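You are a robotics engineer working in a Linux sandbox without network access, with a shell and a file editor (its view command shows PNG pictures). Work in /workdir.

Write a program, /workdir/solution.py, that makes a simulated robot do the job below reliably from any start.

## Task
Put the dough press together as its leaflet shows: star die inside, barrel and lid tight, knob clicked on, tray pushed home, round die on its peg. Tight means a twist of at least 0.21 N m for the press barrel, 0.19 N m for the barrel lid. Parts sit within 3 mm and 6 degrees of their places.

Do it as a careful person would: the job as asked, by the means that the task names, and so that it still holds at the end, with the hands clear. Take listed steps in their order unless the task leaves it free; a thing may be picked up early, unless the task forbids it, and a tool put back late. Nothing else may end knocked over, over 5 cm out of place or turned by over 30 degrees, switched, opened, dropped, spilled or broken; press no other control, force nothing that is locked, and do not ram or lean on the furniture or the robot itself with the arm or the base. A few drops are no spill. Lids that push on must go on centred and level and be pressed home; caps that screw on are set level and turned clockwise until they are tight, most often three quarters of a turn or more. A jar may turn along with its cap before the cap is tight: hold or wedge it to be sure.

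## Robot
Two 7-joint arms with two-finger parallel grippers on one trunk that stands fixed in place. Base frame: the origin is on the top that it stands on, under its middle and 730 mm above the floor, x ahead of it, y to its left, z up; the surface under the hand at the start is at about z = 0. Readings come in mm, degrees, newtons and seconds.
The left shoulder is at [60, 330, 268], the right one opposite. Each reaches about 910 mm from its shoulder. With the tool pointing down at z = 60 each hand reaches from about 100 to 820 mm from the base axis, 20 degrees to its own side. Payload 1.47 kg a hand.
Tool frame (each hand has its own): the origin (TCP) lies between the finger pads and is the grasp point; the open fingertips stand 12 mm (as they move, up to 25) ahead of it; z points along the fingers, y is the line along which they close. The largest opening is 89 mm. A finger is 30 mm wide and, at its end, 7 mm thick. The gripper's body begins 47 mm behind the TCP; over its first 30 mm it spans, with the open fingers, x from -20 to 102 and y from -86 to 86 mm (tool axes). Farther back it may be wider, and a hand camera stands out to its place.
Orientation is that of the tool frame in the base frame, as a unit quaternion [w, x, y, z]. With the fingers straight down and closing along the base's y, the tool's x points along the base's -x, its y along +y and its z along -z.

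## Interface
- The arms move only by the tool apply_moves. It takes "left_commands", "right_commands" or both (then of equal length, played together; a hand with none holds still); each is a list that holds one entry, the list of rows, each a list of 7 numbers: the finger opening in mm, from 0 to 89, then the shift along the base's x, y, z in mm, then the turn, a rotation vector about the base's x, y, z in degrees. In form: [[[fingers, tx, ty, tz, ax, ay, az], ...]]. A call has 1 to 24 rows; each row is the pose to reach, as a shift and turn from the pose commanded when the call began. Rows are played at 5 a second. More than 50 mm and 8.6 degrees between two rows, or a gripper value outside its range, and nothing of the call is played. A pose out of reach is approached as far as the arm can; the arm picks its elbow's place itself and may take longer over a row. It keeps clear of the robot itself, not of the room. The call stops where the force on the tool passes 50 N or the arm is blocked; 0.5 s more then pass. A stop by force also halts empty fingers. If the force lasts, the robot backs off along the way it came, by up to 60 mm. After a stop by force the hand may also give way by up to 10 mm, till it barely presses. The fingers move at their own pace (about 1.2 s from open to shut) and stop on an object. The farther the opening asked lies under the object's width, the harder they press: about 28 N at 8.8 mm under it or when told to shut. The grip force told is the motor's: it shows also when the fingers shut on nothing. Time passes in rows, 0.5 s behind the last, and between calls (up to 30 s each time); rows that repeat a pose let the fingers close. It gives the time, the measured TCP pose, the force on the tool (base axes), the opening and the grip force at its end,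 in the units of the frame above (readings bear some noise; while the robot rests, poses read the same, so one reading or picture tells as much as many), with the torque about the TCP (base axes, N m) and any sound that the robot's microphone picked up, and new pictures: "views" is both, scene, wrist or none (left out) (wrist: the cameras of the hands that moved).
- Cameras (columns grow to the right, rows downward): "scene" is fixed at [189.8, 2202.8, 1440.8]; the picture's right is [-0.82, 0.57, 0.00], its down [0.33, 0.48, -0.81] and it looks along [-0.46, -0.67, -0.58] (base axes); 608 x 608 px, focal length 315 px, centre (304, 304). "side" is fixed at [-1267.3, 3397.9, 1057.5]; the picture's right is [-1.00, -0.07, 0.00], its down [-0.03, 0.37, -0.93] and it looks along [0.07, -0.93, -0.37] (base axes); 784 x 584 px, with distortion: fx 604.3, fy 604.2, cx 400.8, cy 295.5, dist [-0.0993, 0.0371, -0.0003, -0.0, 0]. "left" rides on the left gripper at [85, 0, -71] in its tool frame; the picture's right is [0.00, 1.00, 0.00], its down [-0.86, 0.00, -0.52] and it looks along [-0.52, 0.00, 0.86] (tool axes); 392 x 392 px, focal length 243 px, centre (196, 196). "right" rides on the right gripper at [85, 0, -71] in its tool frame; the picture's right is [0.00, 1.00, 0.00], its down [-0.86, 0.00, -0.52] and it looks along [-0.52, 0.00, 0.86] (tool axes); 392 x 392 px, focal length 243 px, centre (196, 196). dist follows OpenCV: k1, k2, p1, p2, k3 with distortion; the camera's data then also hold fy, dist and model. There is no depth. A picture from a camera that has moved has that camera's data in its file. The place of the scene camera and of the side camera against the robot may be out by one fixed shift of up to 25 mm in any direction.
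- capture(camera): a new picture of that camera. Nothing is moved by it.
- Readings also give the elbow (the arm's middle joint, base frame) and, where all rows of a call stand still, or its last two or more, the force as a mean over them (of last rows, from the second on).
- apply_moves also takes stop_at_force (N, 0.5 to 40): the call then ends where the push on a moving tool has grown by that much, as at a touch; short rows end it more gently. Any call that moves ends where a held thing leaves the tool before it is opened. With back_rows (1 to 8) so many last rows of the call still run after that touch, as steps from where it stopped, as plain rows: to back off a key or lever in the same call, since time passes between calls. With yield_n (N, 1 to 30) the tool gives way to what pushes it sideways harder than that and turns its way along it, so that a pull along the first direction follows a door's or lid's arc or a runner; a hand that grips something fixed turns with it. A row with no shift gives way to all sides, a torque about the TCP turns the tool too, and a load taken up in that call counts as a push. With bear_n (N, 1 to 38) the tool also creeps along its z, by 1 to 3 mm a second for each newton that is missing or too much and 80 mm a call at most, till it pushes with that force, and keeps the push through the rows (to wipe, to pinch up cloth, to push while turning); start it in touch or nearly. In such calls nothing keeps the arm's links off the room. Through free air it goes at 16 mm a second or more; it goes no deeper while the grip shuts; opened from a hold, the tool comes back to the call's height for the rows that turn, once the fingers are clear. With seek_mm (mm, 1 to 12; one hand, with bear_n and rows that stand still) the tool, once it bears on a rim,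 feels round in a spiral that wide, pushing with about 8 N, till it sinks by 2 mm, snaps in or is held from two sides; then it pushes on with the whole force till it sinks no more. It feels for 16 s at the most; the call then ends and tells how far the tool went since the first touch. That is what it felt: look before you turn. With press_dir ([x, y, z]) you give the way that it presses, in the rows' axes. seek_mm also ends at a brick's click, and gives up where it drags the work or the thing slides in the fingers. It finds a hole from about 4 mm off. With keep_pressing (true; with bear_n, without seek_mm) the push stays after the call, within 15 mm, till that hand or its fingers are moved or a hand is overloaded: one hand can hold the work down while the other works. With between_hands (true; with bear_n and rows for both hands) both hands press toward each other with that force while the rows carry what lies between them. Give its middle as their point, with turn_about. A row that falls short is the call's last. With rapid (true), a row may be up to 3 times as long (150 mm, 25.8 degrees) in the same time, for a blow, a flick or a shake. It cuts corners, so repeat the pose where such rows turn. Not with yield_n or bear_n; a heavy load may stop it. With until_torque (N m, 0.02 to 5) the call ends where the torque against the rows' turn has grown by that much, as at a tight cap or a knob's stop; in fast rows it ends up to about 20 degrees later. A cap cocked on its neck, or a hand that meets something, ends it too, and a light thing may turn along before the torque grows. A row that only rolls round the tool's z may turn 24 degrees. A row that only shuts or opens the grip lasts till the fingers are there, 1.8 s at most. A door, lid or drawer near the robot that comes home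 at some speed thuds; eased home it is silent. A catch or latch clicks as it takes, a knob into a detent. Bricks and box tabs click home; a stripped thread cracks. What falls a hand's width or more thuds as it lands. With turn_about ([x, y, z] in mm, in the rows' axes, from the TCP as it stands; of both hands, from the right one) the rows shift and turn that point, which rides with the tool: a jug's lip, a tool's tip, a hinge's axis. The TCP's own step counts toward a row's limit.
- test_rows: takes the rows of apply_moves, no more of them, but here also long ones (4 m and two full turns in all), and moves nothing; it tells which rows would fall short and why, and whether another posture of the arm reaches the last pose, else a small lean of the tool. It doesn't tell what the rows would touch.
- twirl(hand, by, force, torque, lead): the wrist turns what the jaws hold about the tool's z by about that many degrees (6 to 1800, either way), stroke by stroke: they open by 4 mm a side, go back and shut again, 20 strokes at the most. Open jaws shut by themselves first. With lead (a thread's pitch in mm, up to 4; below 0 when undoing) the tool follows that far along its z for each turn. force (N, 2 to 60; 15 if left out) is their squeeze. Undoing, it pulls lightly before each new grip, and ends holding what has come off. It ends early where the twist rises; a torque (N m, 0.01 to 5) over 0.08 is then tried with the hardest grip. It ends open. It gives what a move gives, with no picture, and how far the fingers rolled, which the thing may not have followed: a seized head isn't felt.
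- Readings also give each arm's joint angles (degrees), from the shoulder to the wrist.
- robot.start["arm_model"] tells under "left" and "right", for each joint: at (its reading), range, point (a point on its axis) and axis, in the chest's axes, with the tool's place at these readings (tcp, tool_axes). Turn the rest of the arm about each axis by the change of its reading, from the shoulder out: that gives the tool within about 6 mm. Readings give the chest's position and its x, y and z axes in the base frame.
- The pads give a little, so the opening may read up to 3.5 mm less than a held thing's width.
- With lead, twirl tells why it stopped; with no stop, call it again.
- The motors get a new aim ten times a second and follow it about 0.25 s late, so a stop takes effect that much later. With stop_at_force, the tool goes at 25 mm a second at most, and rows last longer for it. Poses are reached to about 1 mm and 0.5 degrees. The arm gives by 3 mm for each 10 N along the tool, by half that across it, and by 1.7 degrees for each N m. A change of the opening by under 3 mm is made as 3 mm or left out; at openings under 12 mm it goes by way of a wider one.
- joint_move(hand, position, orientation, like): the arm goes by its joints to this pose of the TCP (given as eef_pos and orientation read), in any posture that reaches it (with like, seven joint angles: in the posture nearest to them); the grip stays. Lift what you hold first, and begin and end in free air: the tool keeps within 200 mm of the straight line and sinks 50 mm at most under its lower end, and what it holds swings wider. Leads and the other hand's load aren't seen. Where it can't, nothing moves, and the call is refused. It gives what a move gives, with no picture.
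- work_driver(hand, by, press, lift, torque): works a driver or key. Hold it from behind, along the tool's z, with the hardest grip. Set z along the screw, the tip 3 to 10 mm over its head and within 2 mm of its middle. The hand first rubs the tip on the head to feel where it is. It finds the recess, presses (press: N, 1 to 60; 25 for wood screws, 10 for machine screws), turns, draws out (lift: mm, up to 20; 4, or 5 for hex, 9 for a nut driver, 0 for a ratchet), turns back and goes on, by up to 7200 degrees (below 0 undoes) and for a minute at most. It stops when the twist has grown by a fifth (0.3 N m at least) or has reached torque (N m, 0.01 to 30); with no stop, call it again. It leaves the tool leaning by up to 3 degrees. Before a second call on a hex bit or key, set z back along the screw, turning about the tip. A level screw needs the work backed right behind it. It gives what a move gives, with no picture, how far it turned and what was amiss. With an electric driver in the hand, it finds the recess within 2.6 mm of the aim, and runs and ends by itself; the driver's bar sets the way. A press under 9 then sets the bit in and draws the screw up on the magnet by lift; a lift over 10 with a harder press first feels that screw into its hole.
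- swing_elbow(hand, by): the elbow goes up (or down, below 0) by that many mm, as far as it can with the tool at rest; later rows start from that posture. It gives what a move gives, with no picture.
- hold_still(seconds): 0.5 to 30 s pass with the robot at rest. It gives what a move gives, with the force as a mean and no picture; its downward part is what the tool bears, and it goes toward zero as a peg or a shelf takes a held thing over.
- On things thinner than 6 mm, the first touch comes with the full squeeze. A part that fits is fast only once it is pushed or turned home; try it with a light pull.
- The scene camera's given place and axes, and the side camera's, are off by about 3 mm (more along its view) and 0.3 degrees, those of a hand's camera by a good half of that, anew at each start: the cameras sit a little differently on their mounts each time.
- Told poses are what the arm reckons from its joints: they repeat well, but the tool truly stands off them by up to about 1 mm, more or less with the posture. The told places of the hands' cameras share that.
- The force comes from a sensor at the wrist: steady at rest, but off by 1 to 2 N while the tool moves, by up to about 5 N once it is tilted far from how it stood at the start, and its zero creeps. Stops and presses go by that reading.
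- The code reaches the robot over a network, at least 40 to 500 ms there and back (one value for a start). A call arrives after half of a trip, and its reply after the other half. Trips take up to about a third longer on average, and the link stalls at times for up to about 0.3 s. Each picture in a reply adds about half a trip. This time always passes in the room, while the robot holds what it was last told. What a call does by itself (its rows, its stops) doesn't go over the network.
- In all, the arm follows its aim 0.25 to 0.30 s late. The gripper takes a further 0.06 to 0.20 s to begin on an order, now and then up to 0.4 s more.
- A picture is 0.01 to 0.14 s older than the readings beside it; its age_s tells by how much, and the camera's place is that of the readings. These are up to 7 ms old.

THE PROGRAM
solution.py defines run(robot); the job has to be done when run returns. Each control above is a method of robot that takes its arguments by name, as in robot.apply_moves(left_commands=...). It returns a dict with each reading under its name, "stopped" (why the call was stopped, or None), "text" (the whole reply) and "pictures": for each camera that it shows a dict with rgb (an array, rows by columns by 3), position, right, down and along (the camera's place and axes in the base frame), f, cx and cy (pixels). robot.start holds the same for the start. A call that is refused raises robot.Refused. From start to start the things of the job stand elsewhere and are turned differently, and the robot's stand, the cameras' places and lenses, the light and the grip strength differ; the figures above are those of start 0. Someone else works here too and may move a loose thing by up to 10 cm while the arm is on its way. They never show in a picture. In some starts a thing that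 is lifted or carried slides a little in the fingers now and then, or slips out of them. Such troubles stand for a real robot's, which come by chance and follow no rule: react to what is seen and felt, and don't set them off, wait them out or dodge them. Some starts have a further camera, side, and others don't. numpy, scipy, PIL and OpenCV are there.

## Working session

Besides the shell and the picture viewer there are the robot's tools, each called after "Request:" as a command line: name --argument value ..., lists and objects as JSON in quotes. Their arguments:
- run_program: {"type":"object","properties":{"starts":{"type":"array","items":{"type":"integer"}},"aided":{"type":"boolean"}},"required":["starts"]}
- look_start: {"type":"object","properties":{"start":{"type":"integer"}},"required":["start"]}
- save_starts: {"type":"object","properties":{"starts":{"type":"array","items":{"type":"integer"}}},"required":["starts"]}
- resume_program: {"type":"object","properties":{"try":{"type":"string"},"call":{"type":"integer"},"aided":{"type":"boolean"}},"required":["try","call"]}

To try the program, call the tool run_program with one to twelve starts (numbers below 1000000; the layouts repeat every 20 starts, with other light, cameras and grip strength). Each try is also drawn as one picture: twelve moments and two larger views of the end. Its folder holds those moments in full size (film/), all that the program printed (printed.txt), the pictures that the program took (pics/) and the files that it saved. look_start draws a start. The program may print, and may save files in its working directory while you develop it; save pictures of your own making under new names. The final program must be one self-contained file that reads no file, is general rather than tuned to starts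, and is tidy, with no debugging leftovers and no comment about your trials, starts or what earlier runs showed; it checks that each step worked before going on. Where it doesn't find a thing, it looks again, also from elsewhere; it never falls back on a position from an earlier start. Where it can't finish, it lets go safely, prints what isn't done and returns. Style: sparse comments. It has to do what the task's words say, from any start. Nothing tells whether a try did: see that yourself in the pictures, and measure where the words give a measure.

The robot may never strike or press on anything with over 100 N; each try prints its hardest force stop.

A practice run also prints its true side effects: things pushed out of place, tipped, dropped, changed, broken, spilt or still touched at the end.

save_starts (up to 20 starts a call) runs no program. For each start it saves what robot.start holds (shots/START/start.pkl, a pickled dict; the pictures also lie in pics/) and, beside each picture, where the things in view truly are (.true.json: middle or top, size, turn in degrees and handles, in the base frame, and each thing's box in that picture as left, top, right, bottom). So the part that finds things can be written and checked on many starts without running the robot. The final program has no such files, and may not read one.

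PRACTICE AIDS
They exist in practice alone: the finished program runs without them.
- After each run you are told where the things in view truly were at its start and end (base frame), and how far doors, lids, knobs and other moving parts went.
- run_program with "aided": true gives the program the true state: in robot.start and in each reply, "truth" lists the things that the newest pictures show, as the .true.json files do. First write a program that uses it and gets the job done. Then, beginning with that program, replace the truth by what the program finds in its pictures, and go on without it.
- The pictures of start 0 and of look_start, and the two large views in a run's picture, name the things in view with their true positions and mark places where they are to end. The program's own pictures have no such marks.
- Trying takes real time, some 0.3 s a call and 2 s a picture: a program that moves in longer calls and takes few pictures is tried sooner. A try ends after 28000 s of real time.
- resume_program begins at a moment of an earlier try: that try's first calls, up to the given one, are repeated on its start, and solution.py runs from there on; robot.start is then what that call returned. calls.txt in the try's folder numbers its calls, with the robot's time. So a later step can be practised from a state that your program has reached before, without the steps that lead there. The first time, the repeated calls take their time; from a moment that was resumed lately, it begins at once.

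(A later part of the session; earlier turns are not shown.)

```bash
cd /workdir; cat dev/p8_job.py
```

```text
# The job

# Heights of the fingertips over a round part's foot as it is put in place
TIPS = {STAR_DIE: [4.5], BARREL: [62, 80], PLUNGER: [92], LID: [3], KNOB: [4], ROUND_DIE: [2.5]}
# Where the tray's middle is along its rails as it is set on the plate, and how far its ends are from the middle
MOUTH, TRAY_END = -120.0, 56.0
FINGERTIPS = np.array([(x, y, 0) for x in (-15, 15) for y in (-7, 7)])


def seating_grasps(name):
    """Grasps by which the part can be put in place: from above, or across the tray with the fingertips over the rails."""
    width = PARTS[name].width
    if name != TRAY:
        return [tips_at(height * Z, turn(Z, yaw) @ DOWN, width, 3 * k) for k, height in enumerate(TIPS[name]) for yaw in YAWS]
    grasps = []
    for end, x, lean, roll in itertools.product((0, 180), (-44, -33, -22), (-10, 0, 10, 20, 30), (0, 180)):
        tips = turn(Z, end) @ [x, 0, 11 + 15 * abs(np.sin(np.radians(lean)))]
        grasps.append(tips_at(tips, turn(Z, end) @ turn(Y, -lean) @ DOWN @ turn(Z, roll), width))
    return grasps


class Job(Hands):
    def foot(self, hand):
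        """The pose of the held part in the stand's frame."""
        return self.bench.stand.inverse() * self.pose(hand) * self.load[hand].held

    def seating_plan(self, hand, load):
        """How best to bring the load to its seat: its pose at the end, a posture to begin from, and the cost."""
        if load.name == TRAY:
            return self.sliding_plan(hand, load)
        seat, grasp = SEATS[load.name], load.held.inverse()
        places = [self.bench.stand * seat.pose(yaw) for yaw in YAWS]
        poses = [place * grasp for place in places]
        balls = hand_balls(max(load.width + 14, 30))
        things = self.tool_gap(poses, balls[balls[:, 2] < -15], [load.name])
        lift = seat.entry + 35 - seat.z
        lift -= min(0, self.headroom(poses, self.tool_balls(hand, load), lift).min())
        best, q, cost = self.cheapest(hand, [[pose.shifted(lift * Z), pose] for pose in poses], crowding(things))
        return places[best], q, cost

    def sliding_plan(self, hand, load):
        """The tray is slid in as far as the gripper has room, if it can be till the plate bears it."""
        grasp, stops = load.held.inverse(), np.linspace(MOUTH, SEATS[TRAY].x, 34)
        yaw = 180 * (grasp.at(tip_reach(load.width) * Z)[0] > 0)
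        places = [self.bench.stand * upright(x, 0, yaw, PLATE_TOP) for x in stops]
        poses = [place * grasp for place in places]
        balls = hand_balls(load.width + 14)
        balls[balls[:, 2] < -30, 3] += 2.5
        room = np.minimum.accumulate(self.tool_gap(poses, balls, [TRAY]))
        last = max(int((room > 0.5).sum()) - 1, 0)
        q, cost = self.descents(hand, poses[:1], load.width, [TRAY], load)
        cost = cost[0] + self.postures(hand, [[poses[0], poses[last]]])[1][0] / 2
        return places[last], q[0], cost + (len(stops) - last) / 8 + max(0, -72 - stops[last]) + BARRED * (stops[last] < -79)

    def fetch(self, name):
        """Find the part, set it right if need be, take it and bring it to the press. Returns the hand and its goal."""
        grasps = seating_grasps(name)
        some = grasps[::len(grasps) // 8]
        for _ in range(10):
            try:
                if self.locate(name).tilt > 3:
                    raise Awkward(f"the {name} does not stand on its foot")
                hand = self.pick(name, grasps, lambda h, g: self.seating_plan(h, Load(name, g.inverse(), g.width, upright()))[2])
            except Awkward:
                self.straighten(name, some)
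                continue
            if hand:
                place, q, cost = self.seating_plan(hand, self.load[hand])
                if cost < BARRED:
                    self.travel(hand, q)
                    self.check_hold(hand)
                    return hand, place
                self.set_down(hand, some)
        raise Trouble(f"the {name} could not be taken")

    def lower(self, name):
        """Fetch a round part and lower it till it rests where it should. Returns the hand, which has let go."""
        (hand, place), seat = self.fetch(name), SEATS[name]
        load = self.load[hand]
        self.go(hand, (place * load.held.inverse()).shifted((seat.entry + 18 - seat.z) * Z))
        for _ in range(3):
            self.touch(hand, self.aim[hand].shifted((seat.z - 12 - self.foot(hand).p[2]) * Z))
            self.check_hold(hand)
            if self.foot(hand).p[2] < seat.z + seat.proud + (15 if name == PLUNGER else 2):
                self.let_go(hand, place)
                return hand
            self.play(hand, np.zeros((3, 6)), bear_n=8, seek_mm=5)
            self.go(hand, self.aim[hand].shifted(2 * Z))
        raise Trouble(f"the {name} did not go down into its place")

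    def feel(self, hand, top, R, opening):
        """Touch down with the fingertips on this point of the stand's frame. Returns how far over it they stopped."""
        goal = tips_at(self.bench.stand.at(top), R, opening)
        self.go(hand, Pose(np.r_[self.aim[hand].p[:2], goal.p[2] + 22], self.aim[hand].R))
        self.grip(hand, opening)
        self.go(hand, goal.shifted(18 * Z))
        self.touch(hand, goal.shifted(-6 * Z), step=1.5)
        return self.pose(hand).p[2] - goal.p[2]

    def standing_out(self, hand, name):
        """How far a round part's top stands over its place."""
        seat, axes = SEATS[name], self.aim[hand].R
        R = turn(Z, heading(axes[:, 1]) - 90) @ DOWN
        return self.feel(hand, seat.pose().at(PARTS[name].height * Z), R, seat.feeler)

    def conclude(self, hand, name, fault):
        """Take the hand away, and count the part as fitted unless there is a fault."""
        self.go(hand, self.aim[hand].shifted(25 * Z))
        if fault:
            self.bench.forget(name, self.pose(hand).p)
            raise Trouble(f"the {name} {fault}")
        self.bench.fitted.add(name)

    def drop_in(self, name):
        hand = self.lower(name)
        self.conclude(hand, name, abs(self.standing_out(hand, name)) > 2.2 and "does not sit in its place")

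    def twirl(self, hand, by, **options):
        text = self.call("twirl", hand=hand, by=by, force=15, lead=float(np.copysign(3, by)), **options)["text"]
        self.aimed(hand)
        self.opening[hand] = self.width(hand)
        return text

    def screw_on(self, name):
        hand = self.lower(name)
        grasp, opening = self.aim[hand], self.opening[hand]
        tight = any("rose to the torque" in self.twirl(hand, 1100, torque=0.35) for _ in range(2))
        fault = abs(self.standing_out(hand, name)) > 2.2 or not tight
        if fault:
            self.go(hand, self.aim[hand].shifted(5 * Z))
            self.grip(hand, opening)
            self.touch(hand, grasp.shifted(-3 * Z))
            self.twirl(hand, -900)
            self.grip(hand, opening)
        self.conclude(hand, name, fault and "did not screw down tight")

    def click_on(self, name):
        hand, clicked = self.lower(name), False
        height = self.standing_out(hand, name)
        for force in (33, 40):
            if not clicked and height > -3:
                heard = "snap" in self.line(hand, self.aim[hand].shifted(-30 * Z), 1.5, stop_at_force=force)["text"]
                before, height = height, self.standing_out(hand, name)
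                clicked = heard or before - height > 0.7
        self.conclude(hand, name, abs(height) > (2.2 if clicked else 1.0) and "did not click on")

    def push_home(self, x):
        """Push the tray, its middle now at x, to its stop with shut fingertips. Returns the hand and how far it is out."""
        stand, home, balls, options = self.bench.stand, SEATS[TRAY].x, hand_balls(0), []
        rim = SEATS[TRAY].pose().at([-TRAY_END, 0, PARTS[TRAY].height])

        def behind(x, lean, roll):
            R = turn(Y, -lean) @ DOWN @ turn(Z, roll)
            corner = FINGERTIPS[np.argmax(FINGERTIPS @ R[0])] @ R.T
            return stand * tips_at(np.array([x - TRAY_END - corner[0], 0, 30 - corner[2]]), R, 0)

        for first, last, roll in itertools.product((-10, 0, 10, 20), (8, 16, 25), range(0, 360, 45)):
            poses = [behind(*step, roll) for step in np.linspace([x - 9, first], [home, last], 6)]
            feeling = tips_at(stand.at(rim), poses[-1].R, 0)
            room = self.tool_gap(poses + [feeling], balls[balls[:, 2] < -15], [TRAY]).min()
            options.append((crowding(room) + abs(last - first) / 15 + 2 * (roll % 90 > 0) + 2 * (roll % 180 > 0), poses[0], poses[-1]))
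        extra, starts, ends = zip(*sorted(options, key=lambda option: option[0])[:30])
        plans = []
        for hand in HANDS:
            q, cost = self.descents(hand, starts, 0, [TRAY])
            cost += extra + self.postures(hand, list(zip(starts, ends)))[1] + 3 * (hand in self.parked)
            plans += zip(cost, itertools.repeat(hand), q, starts, ends)
        cost, hand, q, start, end = min(plans, key=lambda plan: plan[0])
        if cost >= BARRED:
            raise Trouble("there was no room to push the tray home")
        self.travel(hand, q)
        self.grip(hand, 0)
        self.go(hand, start.shifted(30 * Z))
        if self.touch(hand, start, step=4):
            return hand, np.inf
        self.touch(hand, end.shifted(6 * stand.R[:, 0]), 8, 3)
        tips = (stand.inverse() * self.pose(hand)).at(FINGERTIPS + tip_reach(0) * Z)
        short = home - TRAY_END - tips[:, 0].max()
        print('SHORT', round(short, 1), np.round(end.R[0], 1))
        self.go(hand, self.aim[hand].shifted(-4 * stand.R[:, 0]))
        return hand, max(abs(short), abs(self.feel(hand, rim, end.R, 0)) if abs(short) < 3 else 0)

    def start_tray(self):
        """Fetch the tray, set its front on the plate and slide it between the rails. Returns how far along it is."""
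        (hand, place), stand = self.fetch(TRAY), self.bench.stand
        way = stand.R[:, 0]
        reach = (place.p - stand.p) @ way
        mouth = (place * self.load[hand].held.inverse()).shifted((MOUTH - reach) * way)
        self.go(hand, mouth.shifted(24 * Z))
        self.check_hold(hand)
        for _ in range(4):
            if self.foot(hand).p[2] > PLATE_TOP + 2:
                self.line(hand, self.aim[hand].shifted((PLATE_TOP - 3 - self.foot(hand).p[2]) * Z), 1.5, stop_at_force=4)
        self.touch(hand, self.aim[hand].shifted((reach - MOUTH) * way + Z), 8, 3)
        x = self.foot(hand).p[0]
        if x < min(reach - 5, -80):
            raise Trouble("the tray caught on its rails")
        self.let_go(hand, stand * upright(x, 0, 0, PLATE_TOP))
        self.go(hand, self.aim[hand].backed(35))
        return x

    def slide_in(self, name):
        pose = self.bench.stand.inverse() * self.locate(name)
        x, y, z = pose.p - PLATE_TOP * Z
        on_rails = x > -86 and abs(y) < 4 and abs(z) < 3 and pose.tilt < 4 and abs(pose.R[1, 0]) < 0.1
        if on_rails and abs(x - SEATS[name].x) < 1.8:
            self.bench.fitted.add(name)
            return
        hand, out = self.push_home(x if on_rails else self.start_tray())
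        self.bench.parts[name] = self.bench.stand * SEATS[name].pose()
        self.conclude(hand, name, out > 2.5 and "is not home")

    def recover(self, name):
        """After trouble: put down what is held, look for the part anew, and plan a little differently from now on."""
        self.whim += 2
        self.call("hold_still", seconds=2.0)
        for hand in HANDS:
            self.aimed(hand)
        for hand, load in list(self.load.items()):
            if load:
                self.set_down(hand)
                self.bench.forget(load.name, self.pose(hand).p)
        self.bench.forget(name)

    def fit(self, name):
        step = {BARREL: self.screw_on, LID: self.screw_on, KNOB: self.click_on, TRAY: self.slide_in}.get(name, self.drop_in)
        troubles, self.whim = [], 0.0
        while len(troubles) < 12 and sum(isinstance(trouble, Missing) for trouble in troubles) < 2:
            try:
                if troubles:
                    self.recover(name)
                return step(name)
            except Trouble as trouble:
                troubles.append(trouble)
        raise troubles[-1]

    def withdraw(self):
        """Leave nothing in the hands, and take them out of the way."""
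        for hand in HANDS:
            for _ in range(3):
                try:
                    self.aimed(hand)
                    if self.load[hand]:
                        self.put_away(hand)
                    self.park(hand, self.joints(other(hand)))
                    break
                except Trouble:
                    self.whim += 2

    def put_away(self, hand):
        try:
            self.set_down(hand)
        except Trouble:
            if self.load[hand]:
                self.touch(hand, self.aim[hand].shifted(-self.aim[hand].p[2] * Z), step=4)
                self.let_go(hand, self.pose(hand) * self.load[hand].held)


def run(robot):
    job = Job(robot)
    try:
        job.survey()
        for name in STEPS:
            job.fit(name)
    except Trouble as trouble:
        print(f"Stopped, as {trouble}. Not fitted: {', '.join(name for name in STEPS if name not in job.bench.fitted)}.")
    job.withdraw()
```

```bash
cd /workdir; cat dev/p2_vision.py dev/p5_find.py
```

```text
# Vision

HUES = {"red": (2, 11), "orange": (22, 9), "yellow": (45, 11), "green": (133, 25),
        "blue": (222, 14), "purple": (265, 18)}


@dataclass
class Blob:
    """beside: which outline points have another colour next to them; hidden: the share of the outline out of view."""
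    area: int
    centre: np.ndarray
    outline: np.ndarray
    beside: np.ndarray
    hidden: float


class View:
    """One wrist picture: its camera, its coloured blobs and their sub-pixel outlines. The screens may hide things."""

    def __init__(self, picture, tool, opening, fix=None, screens=()):
        axes = np.array([picture["right"], picture["down"], picture["along"]], float).T
        self.told = Pose(np.array(picture["position"], float), Rotation.from_matrix(axes).as_matrix())
        self.camera = self.told * fix if fix else self.told
        self.f, self.middle = float(picture["f"]), np.array([picture["cx"], picture["cy"]]) - 0.5
        self.tool = tool
        rgb = np.asarray(picture["rgb"], np.float32)[..., :3]
        top = rgb.max(2)
        grey = rgb[(top - rgb.min(2) < 0.3 * top) & (top > 50) & (top < 250)]
        if len(grey) > 500:
            rgb = rgb / np.median(grey / grey.mean(1, keepdims=True), 0) * (160 / np.percentile(grey, 70))
        self.rgb = cv2.GaussianBlur(rgb.astype(np.float32), (0, 0), 0.7)
        self.hue, self.saturation, self.value = cv2.split(cv2.cvtColor(self.rgb, cv2.COLOR_RGB2HSV))
        self.coloured = (self.saturation > 0.3) & (self.saturation * self.value > 16)
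        self.blind = self.finger_mask(opening)
        self.screens, self.screened = screens, self.paint(screens)
        self.cache = {}

    def project(self, points, camera=None):
        c = camera or self.camera
        d = (np.asarray(points, float) - c.p) @ c.R
        return self.middle + self.f * d[..., :2] / np.maximum(d[..., 2:], 8.0)

    def ray(self, pixel):
        way = self.camera.R @ np.r_[(pixel - self.middle) / self.f, 1]
        return way / norm(way)

    def on_level(self, pixel, z):
        way = self.ray(pixel)
        return self.camera.p + way * (z - self.camera.p[2]) / min(way[2], -0.02)

    def scale(self, point):
        """Millimetres to a pixel at this point."""
        return norm(point - self.camera.p) / self.f

    def sample(self, image, points):
        pixels = self.project(points)
        return map_coordinates(image.astype(float), [pixels[..., 1], pixels[..., 0]], order=1, mode="nearest")

    def paint(self, pieces):
        mask = np.zeros(self.hue.shape, np.uint8)
        for piece in pieces:
            hull = cv2.convexHull(np.clip(self.project(piece), -4000, 4000).astype(np.float32))
            cv2.fillConvexPoly(mask, np.round(hull * 8).astype(np.int32), 1, shift=3)
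        return mask > 0

    def finger_mask(self, opening):
        tip, g = tip_reach(opening), opening / 2
        pieces = [slab(-16, 16, g, g + 8, tip - 15, tip), slab(-16, 16, g, g + 15, tip - 52, tip - 13),
                  slab(-16, 16, g - 3, g + 25, tip - 75, tip - 45), slab(-9, 9, g, g + 48, tip - 90, tip - 55)]
        near = self.paint([self.tool.at(p * [1, s, 1]) for p in pieces for s in (1, -1)])
        near = cv2.dilate(near.astype(np.uint8), np.ones((17, 17), np.uint8)) > 0
        dark = (self.value < 62) & (self.saturation * self.value < 14)
        mask = (near & dark).astype(np.uint8)
        mask = cv2.dilate(cv2.morphologyEx(mask, cv2.MORPH_OPEN, np.ones((3, 3), np.uint8)), np.ones((9, 9), np.uint8))
        mask[:3], mask[-14:], mask[:, :3], mask[:, -3:] = 1, 1, 1, 1
        return mask > 0

    def mask(self, colour):
        hue, spread = HUES[colour]
        return self.coloured & (np.abs(wrap(self.hue - hue)) < spread)

    def blobs(self, colour):
        if colour not in self.cache:
            mask = cv2.morphologyEx(self.mask(colour).astype(np.uint8), cv2.MORPH_OPEN, np.ones((3, 3), np.uint8))
            contours, _ = cv2.findContours(mask, cv2.RETR_EXTERNAL, cv2.CHAIN_APPROX_NONE)
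            self.cache[colour] = [self.blob(c[:, 0]) for c in contours
                                  if cv2.contourArea(c) >= 30 and not self.is_shade(c, colour)]
        return self.cache[colour]

    def is_shade(self, contour, colour):
        """Whether this is only a darker or lighter patch on something of the next colour."""
        ring = cv2.drawContours(np.zeros(self.hue.shape, np.uint8), [contour], 0, 1, 7)
        ring = (cv2.drawContours(ring, [contour], 0, 0, -1) > 0) & ~self.blind & ~self.mask(colour)
        akin = ring & (self.saturation > 0.6) & (np.abs(wrap(self.hue - HUES[colour][0])) < 25)
        return akin.sum() > 0.4 * ring.sum()

    def blob(self, contour):
        points = contour.astype(float)
        moments = cv2.moments(contour)
        centre = np.array([moments["m10"], moments["m01"]]) / moments["m00"]
        along = np.roll(points, -3, 0) - np.roll(points, 3, 0)
        out = np.c_[-along[:, 1], along[:, 0]] / np.maximum(norm(along), 1e-6)[:, None]
        steps = np.arange(-4.0, 3.6, 0.5)
        line = points[:, None] + steps[:, None] * out[:, None]
        rgb = np.stack([map_coordinates(self.rgb[..., k], [line[..., 1], line[..., 0]], order=1, mode="nearest")
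                        for k in range(3)], -1)
        chroma = rgb - rgb.mean(-1, keepdims=True)
        inner, outer = chroma[:, :4].mean(1), chroma[:, -2:].mean(1)
        contrast = norm(inner - outer)
        level = np.einsum("nsk,nk->ns", chroma - outer[:, None], inner - outer) / np.maximum(contrast, 1)[:, None] ** 2
        edge = steps[3] + 0.5 * (np.clip((level[:, 3:] - 0.2) / 0.6, 0, 1).sum(1) - 0.5)
        seen = ~self.blind[contour[:, 1], contour[:, 0]]
        good = seen & (contrast > 8)
        return Blob(int(moments["m00"]), centre, (points + edge[:, None] * out)[good], norm(outer[good]) > 20,
                    1 - seen.mean())

    def misfit(self, pixels, pieces, camera=None):
        """Signed distance, in pixels, from the silhouette of these pieces."""
        best = np.full(len(pixels), np.inf)
        for piece in pieces:
            flat = self.project(piece, camera)
            hull = flat[cv2.convexHull(flat.astype(np.float32), returnPoints=False)[:, 0]]
            edges = np.roll(hull, -1, 0) - hull
            normals = np.c_[edges[:, 1], -edges[:, 0]] / np.maximum(norm(edges), 1e-9)[:, None]
            best = np.minimum(best, (pixels @ normals.T - (hull * normals).sum(1)).max(1))
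        return best


# Finding things

def nudge(values):
    return Pose(np.asarray(values[:3], float), Rotation.from_rotvec(np.radians(values[3:6])).as_matrix())


def part_misfit(view, outline, part, pose):
    """A flat part's side may be too dark to show, so its outline may lie anywhere across that side."""
    whole = view.misfit(outline, part.at(pose))
    if part.face is None:
        return whole
    face = pose.at(part.face if pose.R[2, 2] > 0 else 2 * part.middle - part.face)
    face = view.misfit(outline, [face])
    return np.where(whole > 0, whole, np.where(face < 0, face, 0.1 * whole))


def blob_misfit(sights, part, pose):
    """Misfit of the outlines in (view, blob) pairs; where another colour borders one, it may hide the part."""
    misfits = []
    for view, blob in sights:
        some = slice(None, None, max(1, len(blob.outline) // 80))
        misfit = part_misfit(view, blob.outline[some], part, pose) - 0.2
        misfits.append(np.where(blob.beside[some] & (misfit < 0), 0.3 * misfit, misfit))
    return np.concatenate(misfits)


def bare_share(view, part, pose):
    """How much of the part's silhouette lacks its colour."""
    own = view.mask(part.colour)
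    shown = view.paint(part.at(pose)) & ~view.blind & (own | ~view.screened)
    lacking = shown & ~own
    return (lacking.sum() - 0.5 * (lacking & view.coloured).sum() + 1) / (shown.sum() + 1)


def fit_pose(sights, part, guess, freedoms):
    """Fit the first so many of x, y, yaw, z and the two tilts. Returns the pose and its misfit in mm."""
    middle = guess.at(part.middle)

    def moved(values):
        x, y, yaw, z, roll, pitch = np.r_[values, np.zeros(6 - freedoms)]
        return nudge([*(middle + [x, y, z]), roll, pitch, yaw]) * guess.shifted(-middle)

    fit = least_squares(lambda x: np.r_[blob_misfit(sights, part, moved(x)), 0.03 * x], np.zeros(freedoms),
                        loss="soft_l1", f_scale=0.5, max_nfev=25, method="dogbox")
    pose = moved(fit.x)
    error = np.sqrt(np.minimum(fit.fun[:-freedoms] ** 2, 36).mean()) * np.mean([v.scale(middle) for v, _ in sights])
    return pose, error + 10 * max(0.0, np.mean([bare_share(v, part, pose) for v, _ in sights]) - 0.4)


def fit_resting(sights, name, rest, middle, freedoms):
    """Fit the part in this resting pose, turned any way about the vertical."""
    part = PARTS[name]
    yaws = range(0, 360, 20) if name == TRAY or 1 < rest.tilt < 179 else [0]
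    guesses = [upright(*middle[:2], yaw, middle[2] - rest.at(part.middle)[2]) * rest for yaw in yaws]
    costs = np.array([np.abs(blob_misfit(sights, part, guess)).mean() for guess in guesses])
    best = int(np.argmin(costs))
    tries = {best, (best + len(yaws) // 2) % len(yaws)}
    return min((fit_pose(sights, part, guesses[k], freedoms) for k in tries), key=lambda fit: fit[1])


def crossing(sights):
    """The point nearest to the lines of sight to these blobs, and how far they miss it."""
    across = [np.eye(3) - np.outer(*[view.ray(blob.centre)] * 2) for view, blob in sights]
    eyes = [view.camera.p for view, _ in sights]
    point = np.linalg.solve(sum(across) + 1e-6 * np.eye(3), sum(a @ eye for a, eye in zip(across, eyes)))
    return point, max(norm(a @ (point - eye)) for a, eye in zip(across, eyes))


def right_way_up(views, part, pose):
    """A lid or tray has the same outline both ways up; tell them by whether the face in view is the open one."""
    flipped = pose * Pose(2 * part.middle, turn(Y, 180))
    outward = np.sign(part.cavity[0, 0, 2] - 1)
    facing = [(outward * p.R[:, 2] @ (view.camera.p - p.p) / norm(view.camera.p - p.p), view, p, q)
              for view in views for p, q in ((pose, flipped), (flipped, pose))]
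    facing.sort(key=lambda f: -f[0])
    contrasts = []
    for cosine, view, open_up, _ in facing:
        if cosine > facing[0][0] - 0.15 and open_up is facing[0][2]:
            value, own = (view.sample(image, open_up.at(part.cavity)) for image in (view.value, view.mask(part.colour)))
            contrasts += list((1 - value.min(1) / np.maximum(value.max(1), 1))[own[:, :3].max(1) > 0.5])
    return facing[0][2] if not contrasts or np.median(contrasts) > 0.16 else facing[0][3]


def by_socket(views, pose):
    """The knob's outline tells little of how it is turned, but its socket shows as a dark spot."""
    part = PARTS[KNOB]
    middle = pose.at(part.middle)
    turns = np.array([turn(Z, yaw) @ turn(Y, tilt) for tilt in range(60, 181, 6) for yaw in range(0, 360, 6)])
    rings = middle + np.einsum("nab,rkb->rnka", turns, np.array([lathe((r, 0))[::5] for r in (2, 9)]) - part.middle)
    darkness = 0
    for view in views:
        inner, outer = np.percentile(view.sample(view.value, rings), 25, 2)
        facing = turns[:, :, 2] @ (middle - view.camera.p) / norm(middle - view.camera.p)
        seen = (facing > 0.2) & (view.sample(view.mask(part.colour), rings[1]).mean(1) > 0.7)
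        darkness += seen * np.maximum(0.85 - inner / np.maximum(outer, 1), 0)
    R = turns[darkness.argmax()] if darkness.max() > 0.08 else pose.R if 60 < pose.tilt < 130 else np.eye(3)
    return Pose(middle - R @ part.middle, R)


def fit_anywhere(sights, name, bench):
    """The pose of a part that may lie any way up and on anything, from two views or more; and its misfit in mm."""
    def ranked(fits):
        return sorted(((pose, error + 3 * (not bench.possible(name, pose))) for pose, error in fits), key=lambda fit: fit[1])

    part, middle = PARTS[name], crossing(sights)[0]
    seats = [bench.stand * SEATS[name].pose().shifted(-back * X) for back in ((0, 30, 60, 90) if name == TRAY else (0,))]
    fits = ranked([fit_resting(sights, name, rest, middle, 4) for rest in resting_poses(name)]
                  + [fit_pose(sights, part, seat, 4) for seat in seats])
    askew = ranked(fit_pose(sights, part, pose, 6) for pose, _ in fits[:3])[0]
    level = askew[1] > 0.7 * fits[0][1] - 0.1 or norm(askew[0].R[2] - fits[0][0].R[2]) < 0.08
    pose, error = fits[0] if level else askew
    views = [view for view, _ in sights]
    if name == KNOB:
        pose = by_socket(views, pose)
    elif part.cavity is not None:
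        pose = fit_pose(sights, part, right_way_up(views, part, pose), 4 if level else 6)[0]
    elif part.height < 15 and pose.tilt > 90:
        pose = pose * Pose(2 * part.middle, turn(Y, 180))
    sunk = min((ground - part.lowest(pose) for ground in (0, PLATE_TOP, DECK_TOP)), key=abs)
    return pose.shifted(sunk * Z * (abs(sunk) < 2.5)), error


def fit_slide(view, part, guess):
    """How far a held part hangs below its guessed pose, or None where the view doesn't show it there."""
    points = np.vstack([np.empty((0, 2))] + [blob.outline[::2] for blob in view.blobs(part.colour)])
    if len(points) < 30:
        return None
    slides = np.arange(-12.0, 15.0, 0.5)
    hits = np.array([np.exp(-(part_misfit(view, points, part, guess.shifted(-s * Z)) / 1.5) ** 2).sum() for s in slides])
    weights = np.maximum(hits - 0.7 * hits.max() - 0.3 * np.median(hits), 0) * (np.abs(slides - slides[hits.argmax()]) < 3)
    slide = weights @ slides / max(weights.sum(), 1e-9)
    return slide if hits.max() > 12 and bare_share(view, part, guess.shifted(-slide * Z)) < 0.55 else None


def stand_blob(view):
    blobs = [b for b in view.blobs("blue") if len(b.outline) > 150 and b.area * (view.camera.p[2] / view.f) ** 2 > 14000]
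    return max(blobs, key=lambda b: b.area, default=None)


def fit_stand(view, guess=None):
    """The stand's pose as this view shows it, or None."""
    blob = stand_blob(view)
    if blob is None:
        return None
    if guess is None:
        guess = upright(*(view.on_level(blob.centre, 40)[:2] + [10, 30]))
    outline = blob.outline[::2]
    x = np.r_[guess.p[:2], heading(guess.R[:, 0]), 0, 0]
    for loss in ("soft_l1", "cauchy"):
        fit = least_squares(lambda x: np.r_[view.misfit(outline, [upright(*x[:4]).at(p) for p in STAND]) - x[4],
                                            x[3] / 2, x[4]], x, loss=loss, f_scale=0.5, max_nfev=30)
        x = fit.x
    return upright(*x[:4]) if np.mean(np.abs(fit.fun) < 0.8) > 0.6 else None


def calibrate(views, stand):
    """From several views of the stand: its pose, and how each camera truly sits on its hand."""
    outlines = [stand_blob(view).outline[::3] for _, view in views]

    def misfit(x):
        fixes = dict(zip(HANDS, x[3:17].reshape(2, 7)))
        residuals = [f / [2, 2, 4, 0.2, 0.2, 0.2, 1.0] * 0.3 for f in fixes.values()] + [x[17:] * 0.3 / 0.4]
        for (hand, view), outline, play in zip(views, outlines, x[17:].reshape(-1, 3)):
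            pieces = [upright(*x[:3]).at(p) + play for p in STAND]
            residuals.append(0.3 * (view.misfit(outline, pieces, view.told * nudge(fixes[hand])) - fixes[hand][6]))
        return np.concatenate(residuals)

    x = np.r_[stand.p[:2], heading(stand.R[:, 0]), np.zeros(14 + 3 * len(views))]
    x = least_squares(misfit, x, loss="soft_l1", f_scale=0.3, max_nfev=15).x
    return upright(*x[:3]), {hand: nudge(f) for hand, f in zip(HANDS, x[3:17].reshape(2, 7))}


def fit_leaflet(view, stand):
    """The leaflet's pose, from the blue plan printed near its foot, and the misfit in mm."""
    best = None, np.inf
    for blob in view.blobs("blue"):
        spot = view.on_level(blob.centre, 45)
        if blob.hidden > 0.15 or blob.area < 250 or not 100 < spot[0] - stand.p[0] < 300:
            continue
        outline = blob.outline[cv2.convexHull(blob.outline.astype(np.float32), returnPoints=False)[:, 0]]
        fit = least_squares(lambda x: view.misfit(outline, [upright(*x).at(LEAFLET_PLAN)]), spot[:2] + [-26, 100],
                            loss="soft_l1")
        error = np.abs(fit.fun).mean() * norm(spot - view.camera.p) / view.f
        if error < min(best[1], 4):
            best = upright(*fit.x), error
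    return best
```

```bash
cd /workdir; cat dev/p6_look.py dev/dbg.py; cat dev/feas.py dev/repro.py dev/rep.py dev/ed.py
```

```text
# Looking round

YAWS = np.arange(-180.0, 180.0, 15.0)
# Places to look at, from the stand
SURVEY = [(-30, 270), (-50, -300), (-170, 60), (-170, -150), (130, 250), (100, -200), (-180, 280), (-150, -400),
          (110, 0), (60, -430), (260, 250), (260, -380)]
# And round the robot's own feet
NOOKS = [(90, 170), (90, -170), (190, 440), (190, -440), (-30, 170), (-30, -170)]


class Looker(Mover):
    """Keeps the bench's model up to date from the wrist cameras."""

    def __init__(self, robot):
        super().__init__(robot)
        self.doubt = {}

    def look_at(self, target, distance, yaws=YAWS, leans=(30, 15, 0), hands=HANDS):
        """A view of this point, by choice with the first of the leans; None where no camera gets there."""
        poses, options = [], []
        for yaw, lean in itertools.product(yaws, leans):
            R = turn(Z, yaw) @ turn(Y, lean) @ DOWN
            poses.append(Pose(np.asarray(target, float) - distance * R @ turn(Y, 9) @ CAMERA_ALONG - R @ CAMERA_AT, R))
        for hand in hands:
            balls = self.tool_balls(hand)
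            cramped = (self.tool_gap(poses, balls) < ROOM) | (self.headroom(poses, balls) < -10)
            extra = BARRED * cramped + np.tile(np.arange(len(leans)) / 2, len(yaws))
            _, q, cost = self.cheapest(hand, [[pose] for pose in poses], extra + 1.5 * (hand in self.parked))
            options.append((cost, hand, q))
        cost, hand, q = min(options, key=lambda option: option[0])
        if cost >= BARRED:
            return None
        self.travel(hand, q)
        if self.opening[hand] < 80:
            self.grip(hand, 89)
        return self.look(hand)

    def candidates(self, view, name):
        """Blobs of the part's colour that are neither on the leaflet, nor in the kit next door, nor another part."""
        bench, colour, found = self.bench, PARTS[name].colour, []
        twins = [piece for twin, pose in bench.parts.items() if twin != name and PARTS[twin].colour == colour
                 for piece in PARTS[twin].at(pose)]
        for blob in view.blobs(colour):
            spot = view.on_level(blob.centre, 10)
            sight = np.linspace(view.camera.p, spot, 60)
            own = (view.misfit(blob.outline, twins) > 3) & (np.abs(view.misfit(blob.outline, view.screens)) > 4.5)
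            if own.sum() < 20 or norm(spot - view.camera.p) > 800 or (spot - bench.stand.p > [370, 540, np.inf]).any():
                continue
            if bench.leaflet is not None and bench.leaflet_distance(sight).min() < -6:
                continue
            centre = blob.centre if own.all() else blob.outline[own].mean(0)
            found.append(Blob(int(blob.area * own.mean()), centre, blob.outline[own], blob.beside[own], blob.hidden))
        return found

    def sighting(self, view, name):
        """The least doubtful pose of the part in this view, as (doubt, pose), or None."""
        part, known, found = PARTS[name], self.bench.parts.get(name), []
        rests = [] if name in self.bench.tumbled else resting_poses(name)[:2 if part.height > 100 else 1]
        for blob in self.candidates(view, name):
            if blob.hidden > 0.45:
                continue
            fits = []
            if known is not None and norm(view.project(known.at(part.middle)) - blob.centre) * view.scale(known.p) < 60:
                fits.append(fit_pose([(view, blob)], part, known, 3))
            if not fits or fits[0][1] > 0.9:
                for rest in rests:
                    middle = view.on_level(blob.centre, rest.at(part.middle)[2])
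                    pose, error = fit_resting([(view, blob)], name, rest, middle, 3)
                    fits.append((pose, error + 0.4 * (known is not None)))
            found += [(error + 6 * blob.hidden + norm(pose.p - view.camera.p) / 200, pose) for pose, error in fits
                      if error < 2.2 and self.bench.possible(name, pose)]
        return min(found, key=lambda sighting: sighting[0], default=None)

    def note(self, view):
        """Bring the loose parts up to date from this view; returns the names seen."""
        bench, seen = self.bench, set()
        for name in STEPS:
            loose = name not in bench.fitted and all(load.name != name for load in self.load.values() if load)
            sighting = loose and self.sighting(view, name)
            if sighting:
                (doubt, pose), old = sighting, bench.parts.get(name)
                if old is None or doubt < self.doubt[name] + 0.5 or norm(old.p - pose.p) > 15 and doubt < 4.5:
                    bench.parts[name], self.doubt[name] = pose, doubt
                seen.add(name)
        return seen

    def find_stand(self):
        spots = [(350, 60, 0), (330, -120, 0), (300, 220, 0), (330, -260, 0)]
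        for view in itertools.chain(map(self.look, HANDS), (self.look_at(spot, 430) for spot in spots)):
            blob = view and stand_blob(view)
            stand = fit_stand(view) if blob and blob.hidden < 0.4 else None
            if stand is not None and abs(stand.p[2]) < 12:
                return upright(*stand.p[:2], heading(stand.R[:, 0]))
        raise Trouble("the stand was not found")

    def survey(self):
        """Find the stand, tune both cameras on it, and find the leaflet and the parts."""
        bench, views = self.bench, []
        bench.stand = self.find_stand()
        for hand in ("right", "left"):
            outward = heading(bench.stand.p - self.arms[hand].foot)
            for yaw in sorted((60, 180, 300), key=lambda a: a * self.arms[hand].inward):
                view = self.look_at(bench.stand.at([-15, -35, 30]), 300, outward + yaw + np.array([-20, 0, 20]), (15, 0), [hand])
                if view and fit_stand(view, bench.stand):
                    views.append((hand, view))
        if any(sum(h == hand for h, _ in views) < 2 for hand in HANDS):
            raise Trouble("the stand could not be seen from enough sides")
        bench.stand, self.fix = calibrate(views, bench.stand)
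        for hand, view in views:
            view.camera = view.told * self.fix[hand]
        bench.leaflet = min((fit_leaflet(view, bench.stand) for _, view in views), key=lambda fit: fit[1])[0]
        for y in (-60, -160, 40):
            view = bench.leaflet is None and self.look_at(bench.stand.at([150, y, 40]), 380, leans=(15, 0))
            if view:
                bench.leaflet = fit_leaflet(view, bench.stand)[0]
        for _, view in views:
            self.note(view)
        self.search(STEPS, [bench.stand.at([x, y, 0]) for x, y in SURVEY])

    def search(self, names, spots):
        """Look at these spots till the parts are all seen well."""
        for spot in spots:
            if all(name in self.bench.parts and self.doubt[name] < 4.5 for name in names):
                return
            view = self.look_at(spot, 430)
            if view:
                self.note(view)

    def examine(self, name, first):
        """Look from three sides at what a (view, blob) pair shows; take it for the part if its shape fits."""
        sights, spot = [first], first[0].on_level(first[1].centre, 20)
        for yaw in (0, 120, 240):
            yaws = yaw + np.arange(-50, 51, 20)
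            view = self.look_at(spot, 280, yaws, (0, 15, -15)) or self.look_at(spot, 400, yaws, (-15, -30, 30, 45))
            pairs = [(view, blob) for blob in self.candidates(view, name) if blob.hidden < 0.45] if view else []
            pairs = [pair for pair in pairs if crossing(sights + [pair])[1] < 25]
            if pairs:
                sights.append(max(pairs, key=lambda pair: pair[1].area))
                spot = np.clip(crossing(sights)[0], spot - [80, 80, 20], spot + [80, 80, 200])
        if len(sights) > 1:
            pose, error = fit_anywhere(sights[len(sights) > 2:], name, self.bench)
            if error < 3:
                self.bench.parts[name], self.doubt[name] = pose, 4.0

    def hunt(self, name, spots):
        """Look at these spots for a part that may have come to rest on anything and any way up."""
        self.bench.tumbled.add(name)
        for spot in spots:
            view = self.look_at(spot, 430)
            blobs = self.candidates(view, name) if view else []
            for blob in sorted(blobs, key=lambda blob: -blob.area)[:2]:
                if name not in self.bench.parts and blob.area * view.scale(spot) ** 2 > 150:
                    self.examine(name, (view, blob))
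            if name in self.bench.parts:
                return

    def locate(self, name):
        bench = self.bench
        if name not in bench.parts:
            last = bench.last_seen.get(name, bench.stand.p)
            spots = [last] + [bench.stand.at([x, y, 0]) for x, y in SURVEY] + [np.array([x, y, 0]) for x, y in NOOKS]
            spots.sort(key=lambda spot: norm(spot - last))
            if name not in bench.tumbled:
                self.search([name], spots[:4])
            if name not in bench.parts:
                self.hunt(name, spots)
        if name not in bench.parts:
            raise Missing(f"the {name} was not found")
        return bench.parts[name]

    def still_there(self, hand, name):
        """Look again; whether the part is about where it was."""
        before, view = self.bench.parts[name], self.look(hand)
        self.doubt[name] += 2
        if name not in self.note(view) and bare_share(view, PARTS[name], before) > 0.55:
            self.bench.forget(name)
            return False
        now = self.bench.parts[name]
        return norm(now.p - before.p) < 10 and norm(rotvec(now.R @ before.R.T)) < 10


import pickle as _pk, time as _time
np.set_printoptions(suppress=True,linewidth=200,precision=1)
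_print=print; _LOG=open('log.txt','w')
def print(*a,**k):
    _print(*a,file=_LOG,flush=True)
    if str(a[0]).startswith('Stopped'): _print(*a)
SHOTS=[]; TRUTH={}; NCALL=[0]
class _Robot:
    def __init__(s,r): s.r=r; s.start=r.start; s.Refused=r.Refused; s.job=None
    def __getattr__(s,control):
        def f(**a):
            import sys
            self=s.job
            fr=sys._getframe(2); names=[]
            while fr and len(names)<5 and fr.f_code.co_name not in('run','<module>'):
                if fr.f_code.co_name not in('play','<genexpr>','<lambda>','look','line','w','call'): names.append(fr.f_code.co_name)
                fr=fr.f_back
            where='<'.join(names)
            try: r=getattr(s.r,control)(**a)
            except s.Refused as e:
                print('REFUSED',where,e); raise
            self.state.update(r); NCALL[0]+=1
            if r.get('truth'): TRUTH.update({o['name']:o for o in r['truth']})
            h=a.get('hand') or a.get('camera') or ('left' if 'left_commands' in a else 'right' if 'right_commands' in a else None)
            if control=='capture':
                L=self.load[h]
                SHOTS.append(dict(r['pictures'][h],hand=h,tag=where,pose=(self.pose(h).p,self.pose(h).R),st={k:v for k,v in self.state.items() if k not in('pictures','arm_model','text')},
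                  fix=self.fix[h] and (self.fix[h].p,self.fix[h].R),load=L and (L.name,L.held.p,L.held.R),truth=r.get('truth'),call=NCALL[0],
                  leaflet=self.bench.leaflet and (self.bench.leaflet.p,self.bench.leaflet.R),
                  stand=self.bench.stand and (self.bench.stand.p,self.bench.stand.R),parts={n:(p.p,p.R) for n,p in self.bench.parts.items()}))
                note=''
                if L and r.get('truth'):
                    n=L.name; T=self.pose(h); P=T*L.held
                    for o in r['truth']:
                        if o['name']==n: note=f" HELD {n} off(tool) {(np.array(o['centre'])-P.at(PARTS[n].middle))@T.R} tilt {o['tilt']} vs {P.tilt:.0f}"
                print(f'{NCALL[0]} shot{len(SHOTS)-1} {h} {where}'+note)
            elif control=='hold_still':
                if 'heard' in r['text']: print('heard while still',[l for l in r['text'].split('\n') if 'heard' in l])
            elif h:
                known=('clock','left_','right_','chest','head pan','left joints','right joints','hardest press','stops so far')
                extra=[l for l in r['text'].split('\n') if not l.startswith(known)]
                opt={k:v for k,v in a.items() if k not in('hand','position','orientation','like') and 'commands' not in k}
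                P=self.pose(h)
                print(f"{NCALL[0]} t{r['clock']} {h[0]} {where} {opt or ''} p{P.p} tilt{np.degrees(np.arccos(np.clip(-P.R[2,2],-1,1))):.1f} F{np.array(r[h+'_force'])} M{r[h+'_moment']} w{self.width(h)}/{r[h+'_finger_force']} q{self.joints(h).round().astype(int).tolist()}"+(f" like-err{np.abs(self.joints(h)-a['like']).max():.0f}" if 'like' in a else '')+(' !! '+' | '.join(extra) if extra else ''))
            return r
        return f
_init=Mover.__init__
def _i(self,robot):
    robot=_Robot(robot); robot.job=self; _init(self,robot)
Mover.__init__=_i
_ti=Trouble.__init__
def _t(self,*a): _ti(self,*a); print('TROUBLE',type(self).__name__,*a)
Trouble.__init__=_t
def _wrap(cls,name,show):
    f=getattr(cls,name)
    def w(self,*a,**k):
        t=_time.process_time(); r=f(self,*a,**k); m=show(self,a,r)
        if m is not None: print(name.upper(),m,f'cpu{_time.process_time()-t:.1f}')
        return r
    setattr(cls,name,w)
def _cmp(self,n):
    p=self.bench.parts.get(n); o=TRUTH.get(n)
    return f"{n} {p and p.at(PARTS[n].middle)} tilt {p and round(p.tilt)} truth {o and (o['centre'],o['tilt'])}"
_wrap(Job,'feel',lambda s,a,r:f'{r:.1f}')
_wrap(Job,'push_home',lambda s,a,r:f'from {a[0]:.1f} out {r[1]:.1f}')
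_wrap(Job,'foot',lambda s,a,r:f'{s.load[a[0]].name} {r.p}')
_wrap(Job,'examine',lambda s,a,r:_cmp(s,a[0]))
_wrap(Job,'choose',lambda s,a,r:_cmp(s,a[0])+f' {r[0]} n{len(a[1])}')
_wrap(Job,'route',lambda s,a,r:'none' if not r else f'{len(r)}' if len(r)>1 else None)
_wrap(Job,'meeting',lambda s,a,r:f'{r[0].p}')
_wrap(Job,'survey',lambda s,a,r:f'{s.bench.stand.p} {heading(s.bench.stand.R[:,0]):.2f} leaflet {s.bench.leaflet and s.bench.leaflet.p} {s.doubt}')
_fs=fit_slide
def fit_slide(*a):
    r=_fs(*a); print('SLIDE',r); return r
def _save():
    _pk.dump(SHOTS,open('shots.pkl','wb'))
_run=run
def run(robot):
    t=_time.process_time()
    try: _run(robot)
    except Exception as e:
        import traceback; print(traceback.format_exc()); _print('EXC',repr(e)[:150])
    finally:
        _save(); print('cpu',round(_time.process_time()-t),'calls',NCALL[0])
exec(open('/workdir/dev/common.py').read())
import time
SH={0:(0,-100),3:(0,-200),6:(0,50),9:(-50,0),10:(-50,-50),11:(0,-100),12:(-100,0),13:(-50,50),14:(0,-100),15:(-50,50),16:(-50,-50)}
def setup(i):
    class R: start=pickle.load(open(f'/workdir/shots/{i}/start.pkl','rb'))
    j=Job(R); T={}
    for f in glob.glob(f'/workdir/shots/{i}/pics/*.true.json'): T.update({o['name']:o for o in json.load(open(f))['things']})
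    j.bench.stand=upright(*(np.array([370,30])+SH.get(i,(0,0))))
    c=T['dough press leaflet']['centre']; j.bench.leaflet=upright(c[0]-96.5,c[1])
    for n in PARTS:
        if n not in T: print('missing',n); continue
        o=T[n]; x,y,_=o['centre']
        j.bench.parts[n]=upright(x,y,o['yaw'])*resting_poses(n)[1] if o['tilt']>45 else upright(x,y,o['yaw']+90)
    return j
class Done(Exception): pass
def dry(j,n,log):
    """plan fetch without moving"""
    G=seating_grasps(n); then=G[::len(G)//8]
    def pick(name,grasps,aft):
        h,g,q=j.choose(name,grasps,aft); pose=j.bench.parts[name]
        c=j.descents(h,[pose*g],g.opening,[name])[1][0]; lean=np.degrees(np.arccos(min(1,-(pose*g).R[2,2])))
        log.append(f"{h[0]}{lean:.0f}:{c:.0f}+{aft(h,g):.0f}")
        j.load[h]=Load(name,g.inverse(),g.width,settled(name,j.bench.parts.pop(name))); return h
    def set_down(h,then=()):
        L=j.load[h]; p,q,c=j.set_down_plan(h,L,then); log.append(f'down{c:.0f}'); j.bench.parts[L.name]=p; j.load[h]=None
    def meeting(*a):
        r=Job.meeting(j,*a); log.append(f'meet{r[0].p.round()}'); h=other(a[0]); j.load={a[0]:None,h:Load(n,r[1].inverse(),r[1].width,upright())}; set_down(h,then); raise Done
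    j.pick,j.set_down,j.meeting=pick,set_down,meeting
    for _ in range(4):
        try:
            if j.bench.parts[n].tilt>3: raise Awkward()
            h=j.pick(n,G,lambda h,g:j.seating_plan(h,Load(n,g.inverse(),g.width,upright()))[2])
            if n==TRAY: log.append(f'to{(j.seating_plan(h,j.load[h])[0].p-j.bench.stand.p)[0]:.0f}')
            j.load[h]=None; return True
        except Awkward:
            try: j.straighten(n,then)
            except Done: pass
            except Trouble as e: log.append('FAIL '+str(e)); j.load={h:None for h in HANDS}; return False
if __name__=='__main__':
  for i in map(int,sys.argv[1:]):
    j=setup(i); out=[]; t=time.time()
    for n in PARTS:
        if n not in j.bench.parts: continue
        log=[]; dry(j,n,log)
        out.append(n.split()[-1][:4]+' '+' '.join(log)); j.bench.parts[n]=j.bench.stand*SEATS[n].pose(); j.bench.fitted.add(n)
    print(i,' | '.join(out),f'{time.time()-t:.0f}s',flush=True)
exec(open('/workdir/dev/feas.py').read().split("if __name__")[0])
def from_shot(run,k=-1):
    S=load_shots(run); s=S[k]
    i=int(run.split('start')[1])%20
    class R: start=pickle.load(open(f'/workdir/shots/{i}/start.pkl','rb'))
    j=Job(R); j.state.update(s['st'])
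    j.bench.stand=Pose(*s['stand']); j.bench.leaflet=s['leaflet'] and Pose(*s['leaflet'])
    j.bench.parts={n:Pose(*p) for n,p in s['parts'].items()}
    return j,S
import sys,glob,re,numpy as np
W=int(sys.argv[2]) if len(sys.argv)>2 else 200
for d in sorted(glob.glob(f'/workdir/runs/{sys.argv[1]}*'),key=lambda d:int(d.split('start')[1])):
    print('==',d.split('/')[-1]); feet=[]; t=0
    for l in open(d+'/log.txt'):
        l=l.rstrip()
        m=re.search(r'^\d+ t([\d.]+) ',l)
        if m: t=m[1]
        m=re.search(r'^(\d+) shot(\d+) (\w+) (\S+) HELD (.*) off\(tool\) \[(.*)\] tilt (\d+) vs (\d+)',l)
        if m:
            o=np.array(m[6].split(),float)
            if np.abs(o).max()>2.5 or abs(int(m[7])-int(m[8]))>3: print('  held',m[1],'shot',m[2],m[4].split('<')[:2],m[5],o,m[7],m[8])
        elif l.startswith('FEEL'): feet.append('('+l.split()[1]+')')
        elif l.startswith('SHORT'): feet.append(l)
        elif l.startswith('PUSH'): feet.append('push'+l.split('from')[1].split('cpu')[0])
        elif l.startswith('TROUBLE Awkward') and 'does not stand' in l: pass
        elif re.search(r'TROUBLE|REFUSED|Error|EXAMINE|MEETING|heard(?!: snap)|out of reach|left the|seek|Stopped|line \d+',l) or ('stopped' in l and 'as much as was asked' not in l and 'rose to the torque' not in l):
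            print('  ',re.sub(r' (q|M)\[[^]]*\]|: the force on the tool changed.*asked|; the commanded pose.*','',l)[:W])
        if 'heard: snap' in l: feet.append('snap')
    print('  ',' '.join(feet),'t',t,l)
def sub(f,a,b,n=1):
    f='/workdir/dev/'+f; s=open(f).read(); assert s.count(a)>=1,(f,a); open(f,'w').write(s.replace(a,b,n))
```

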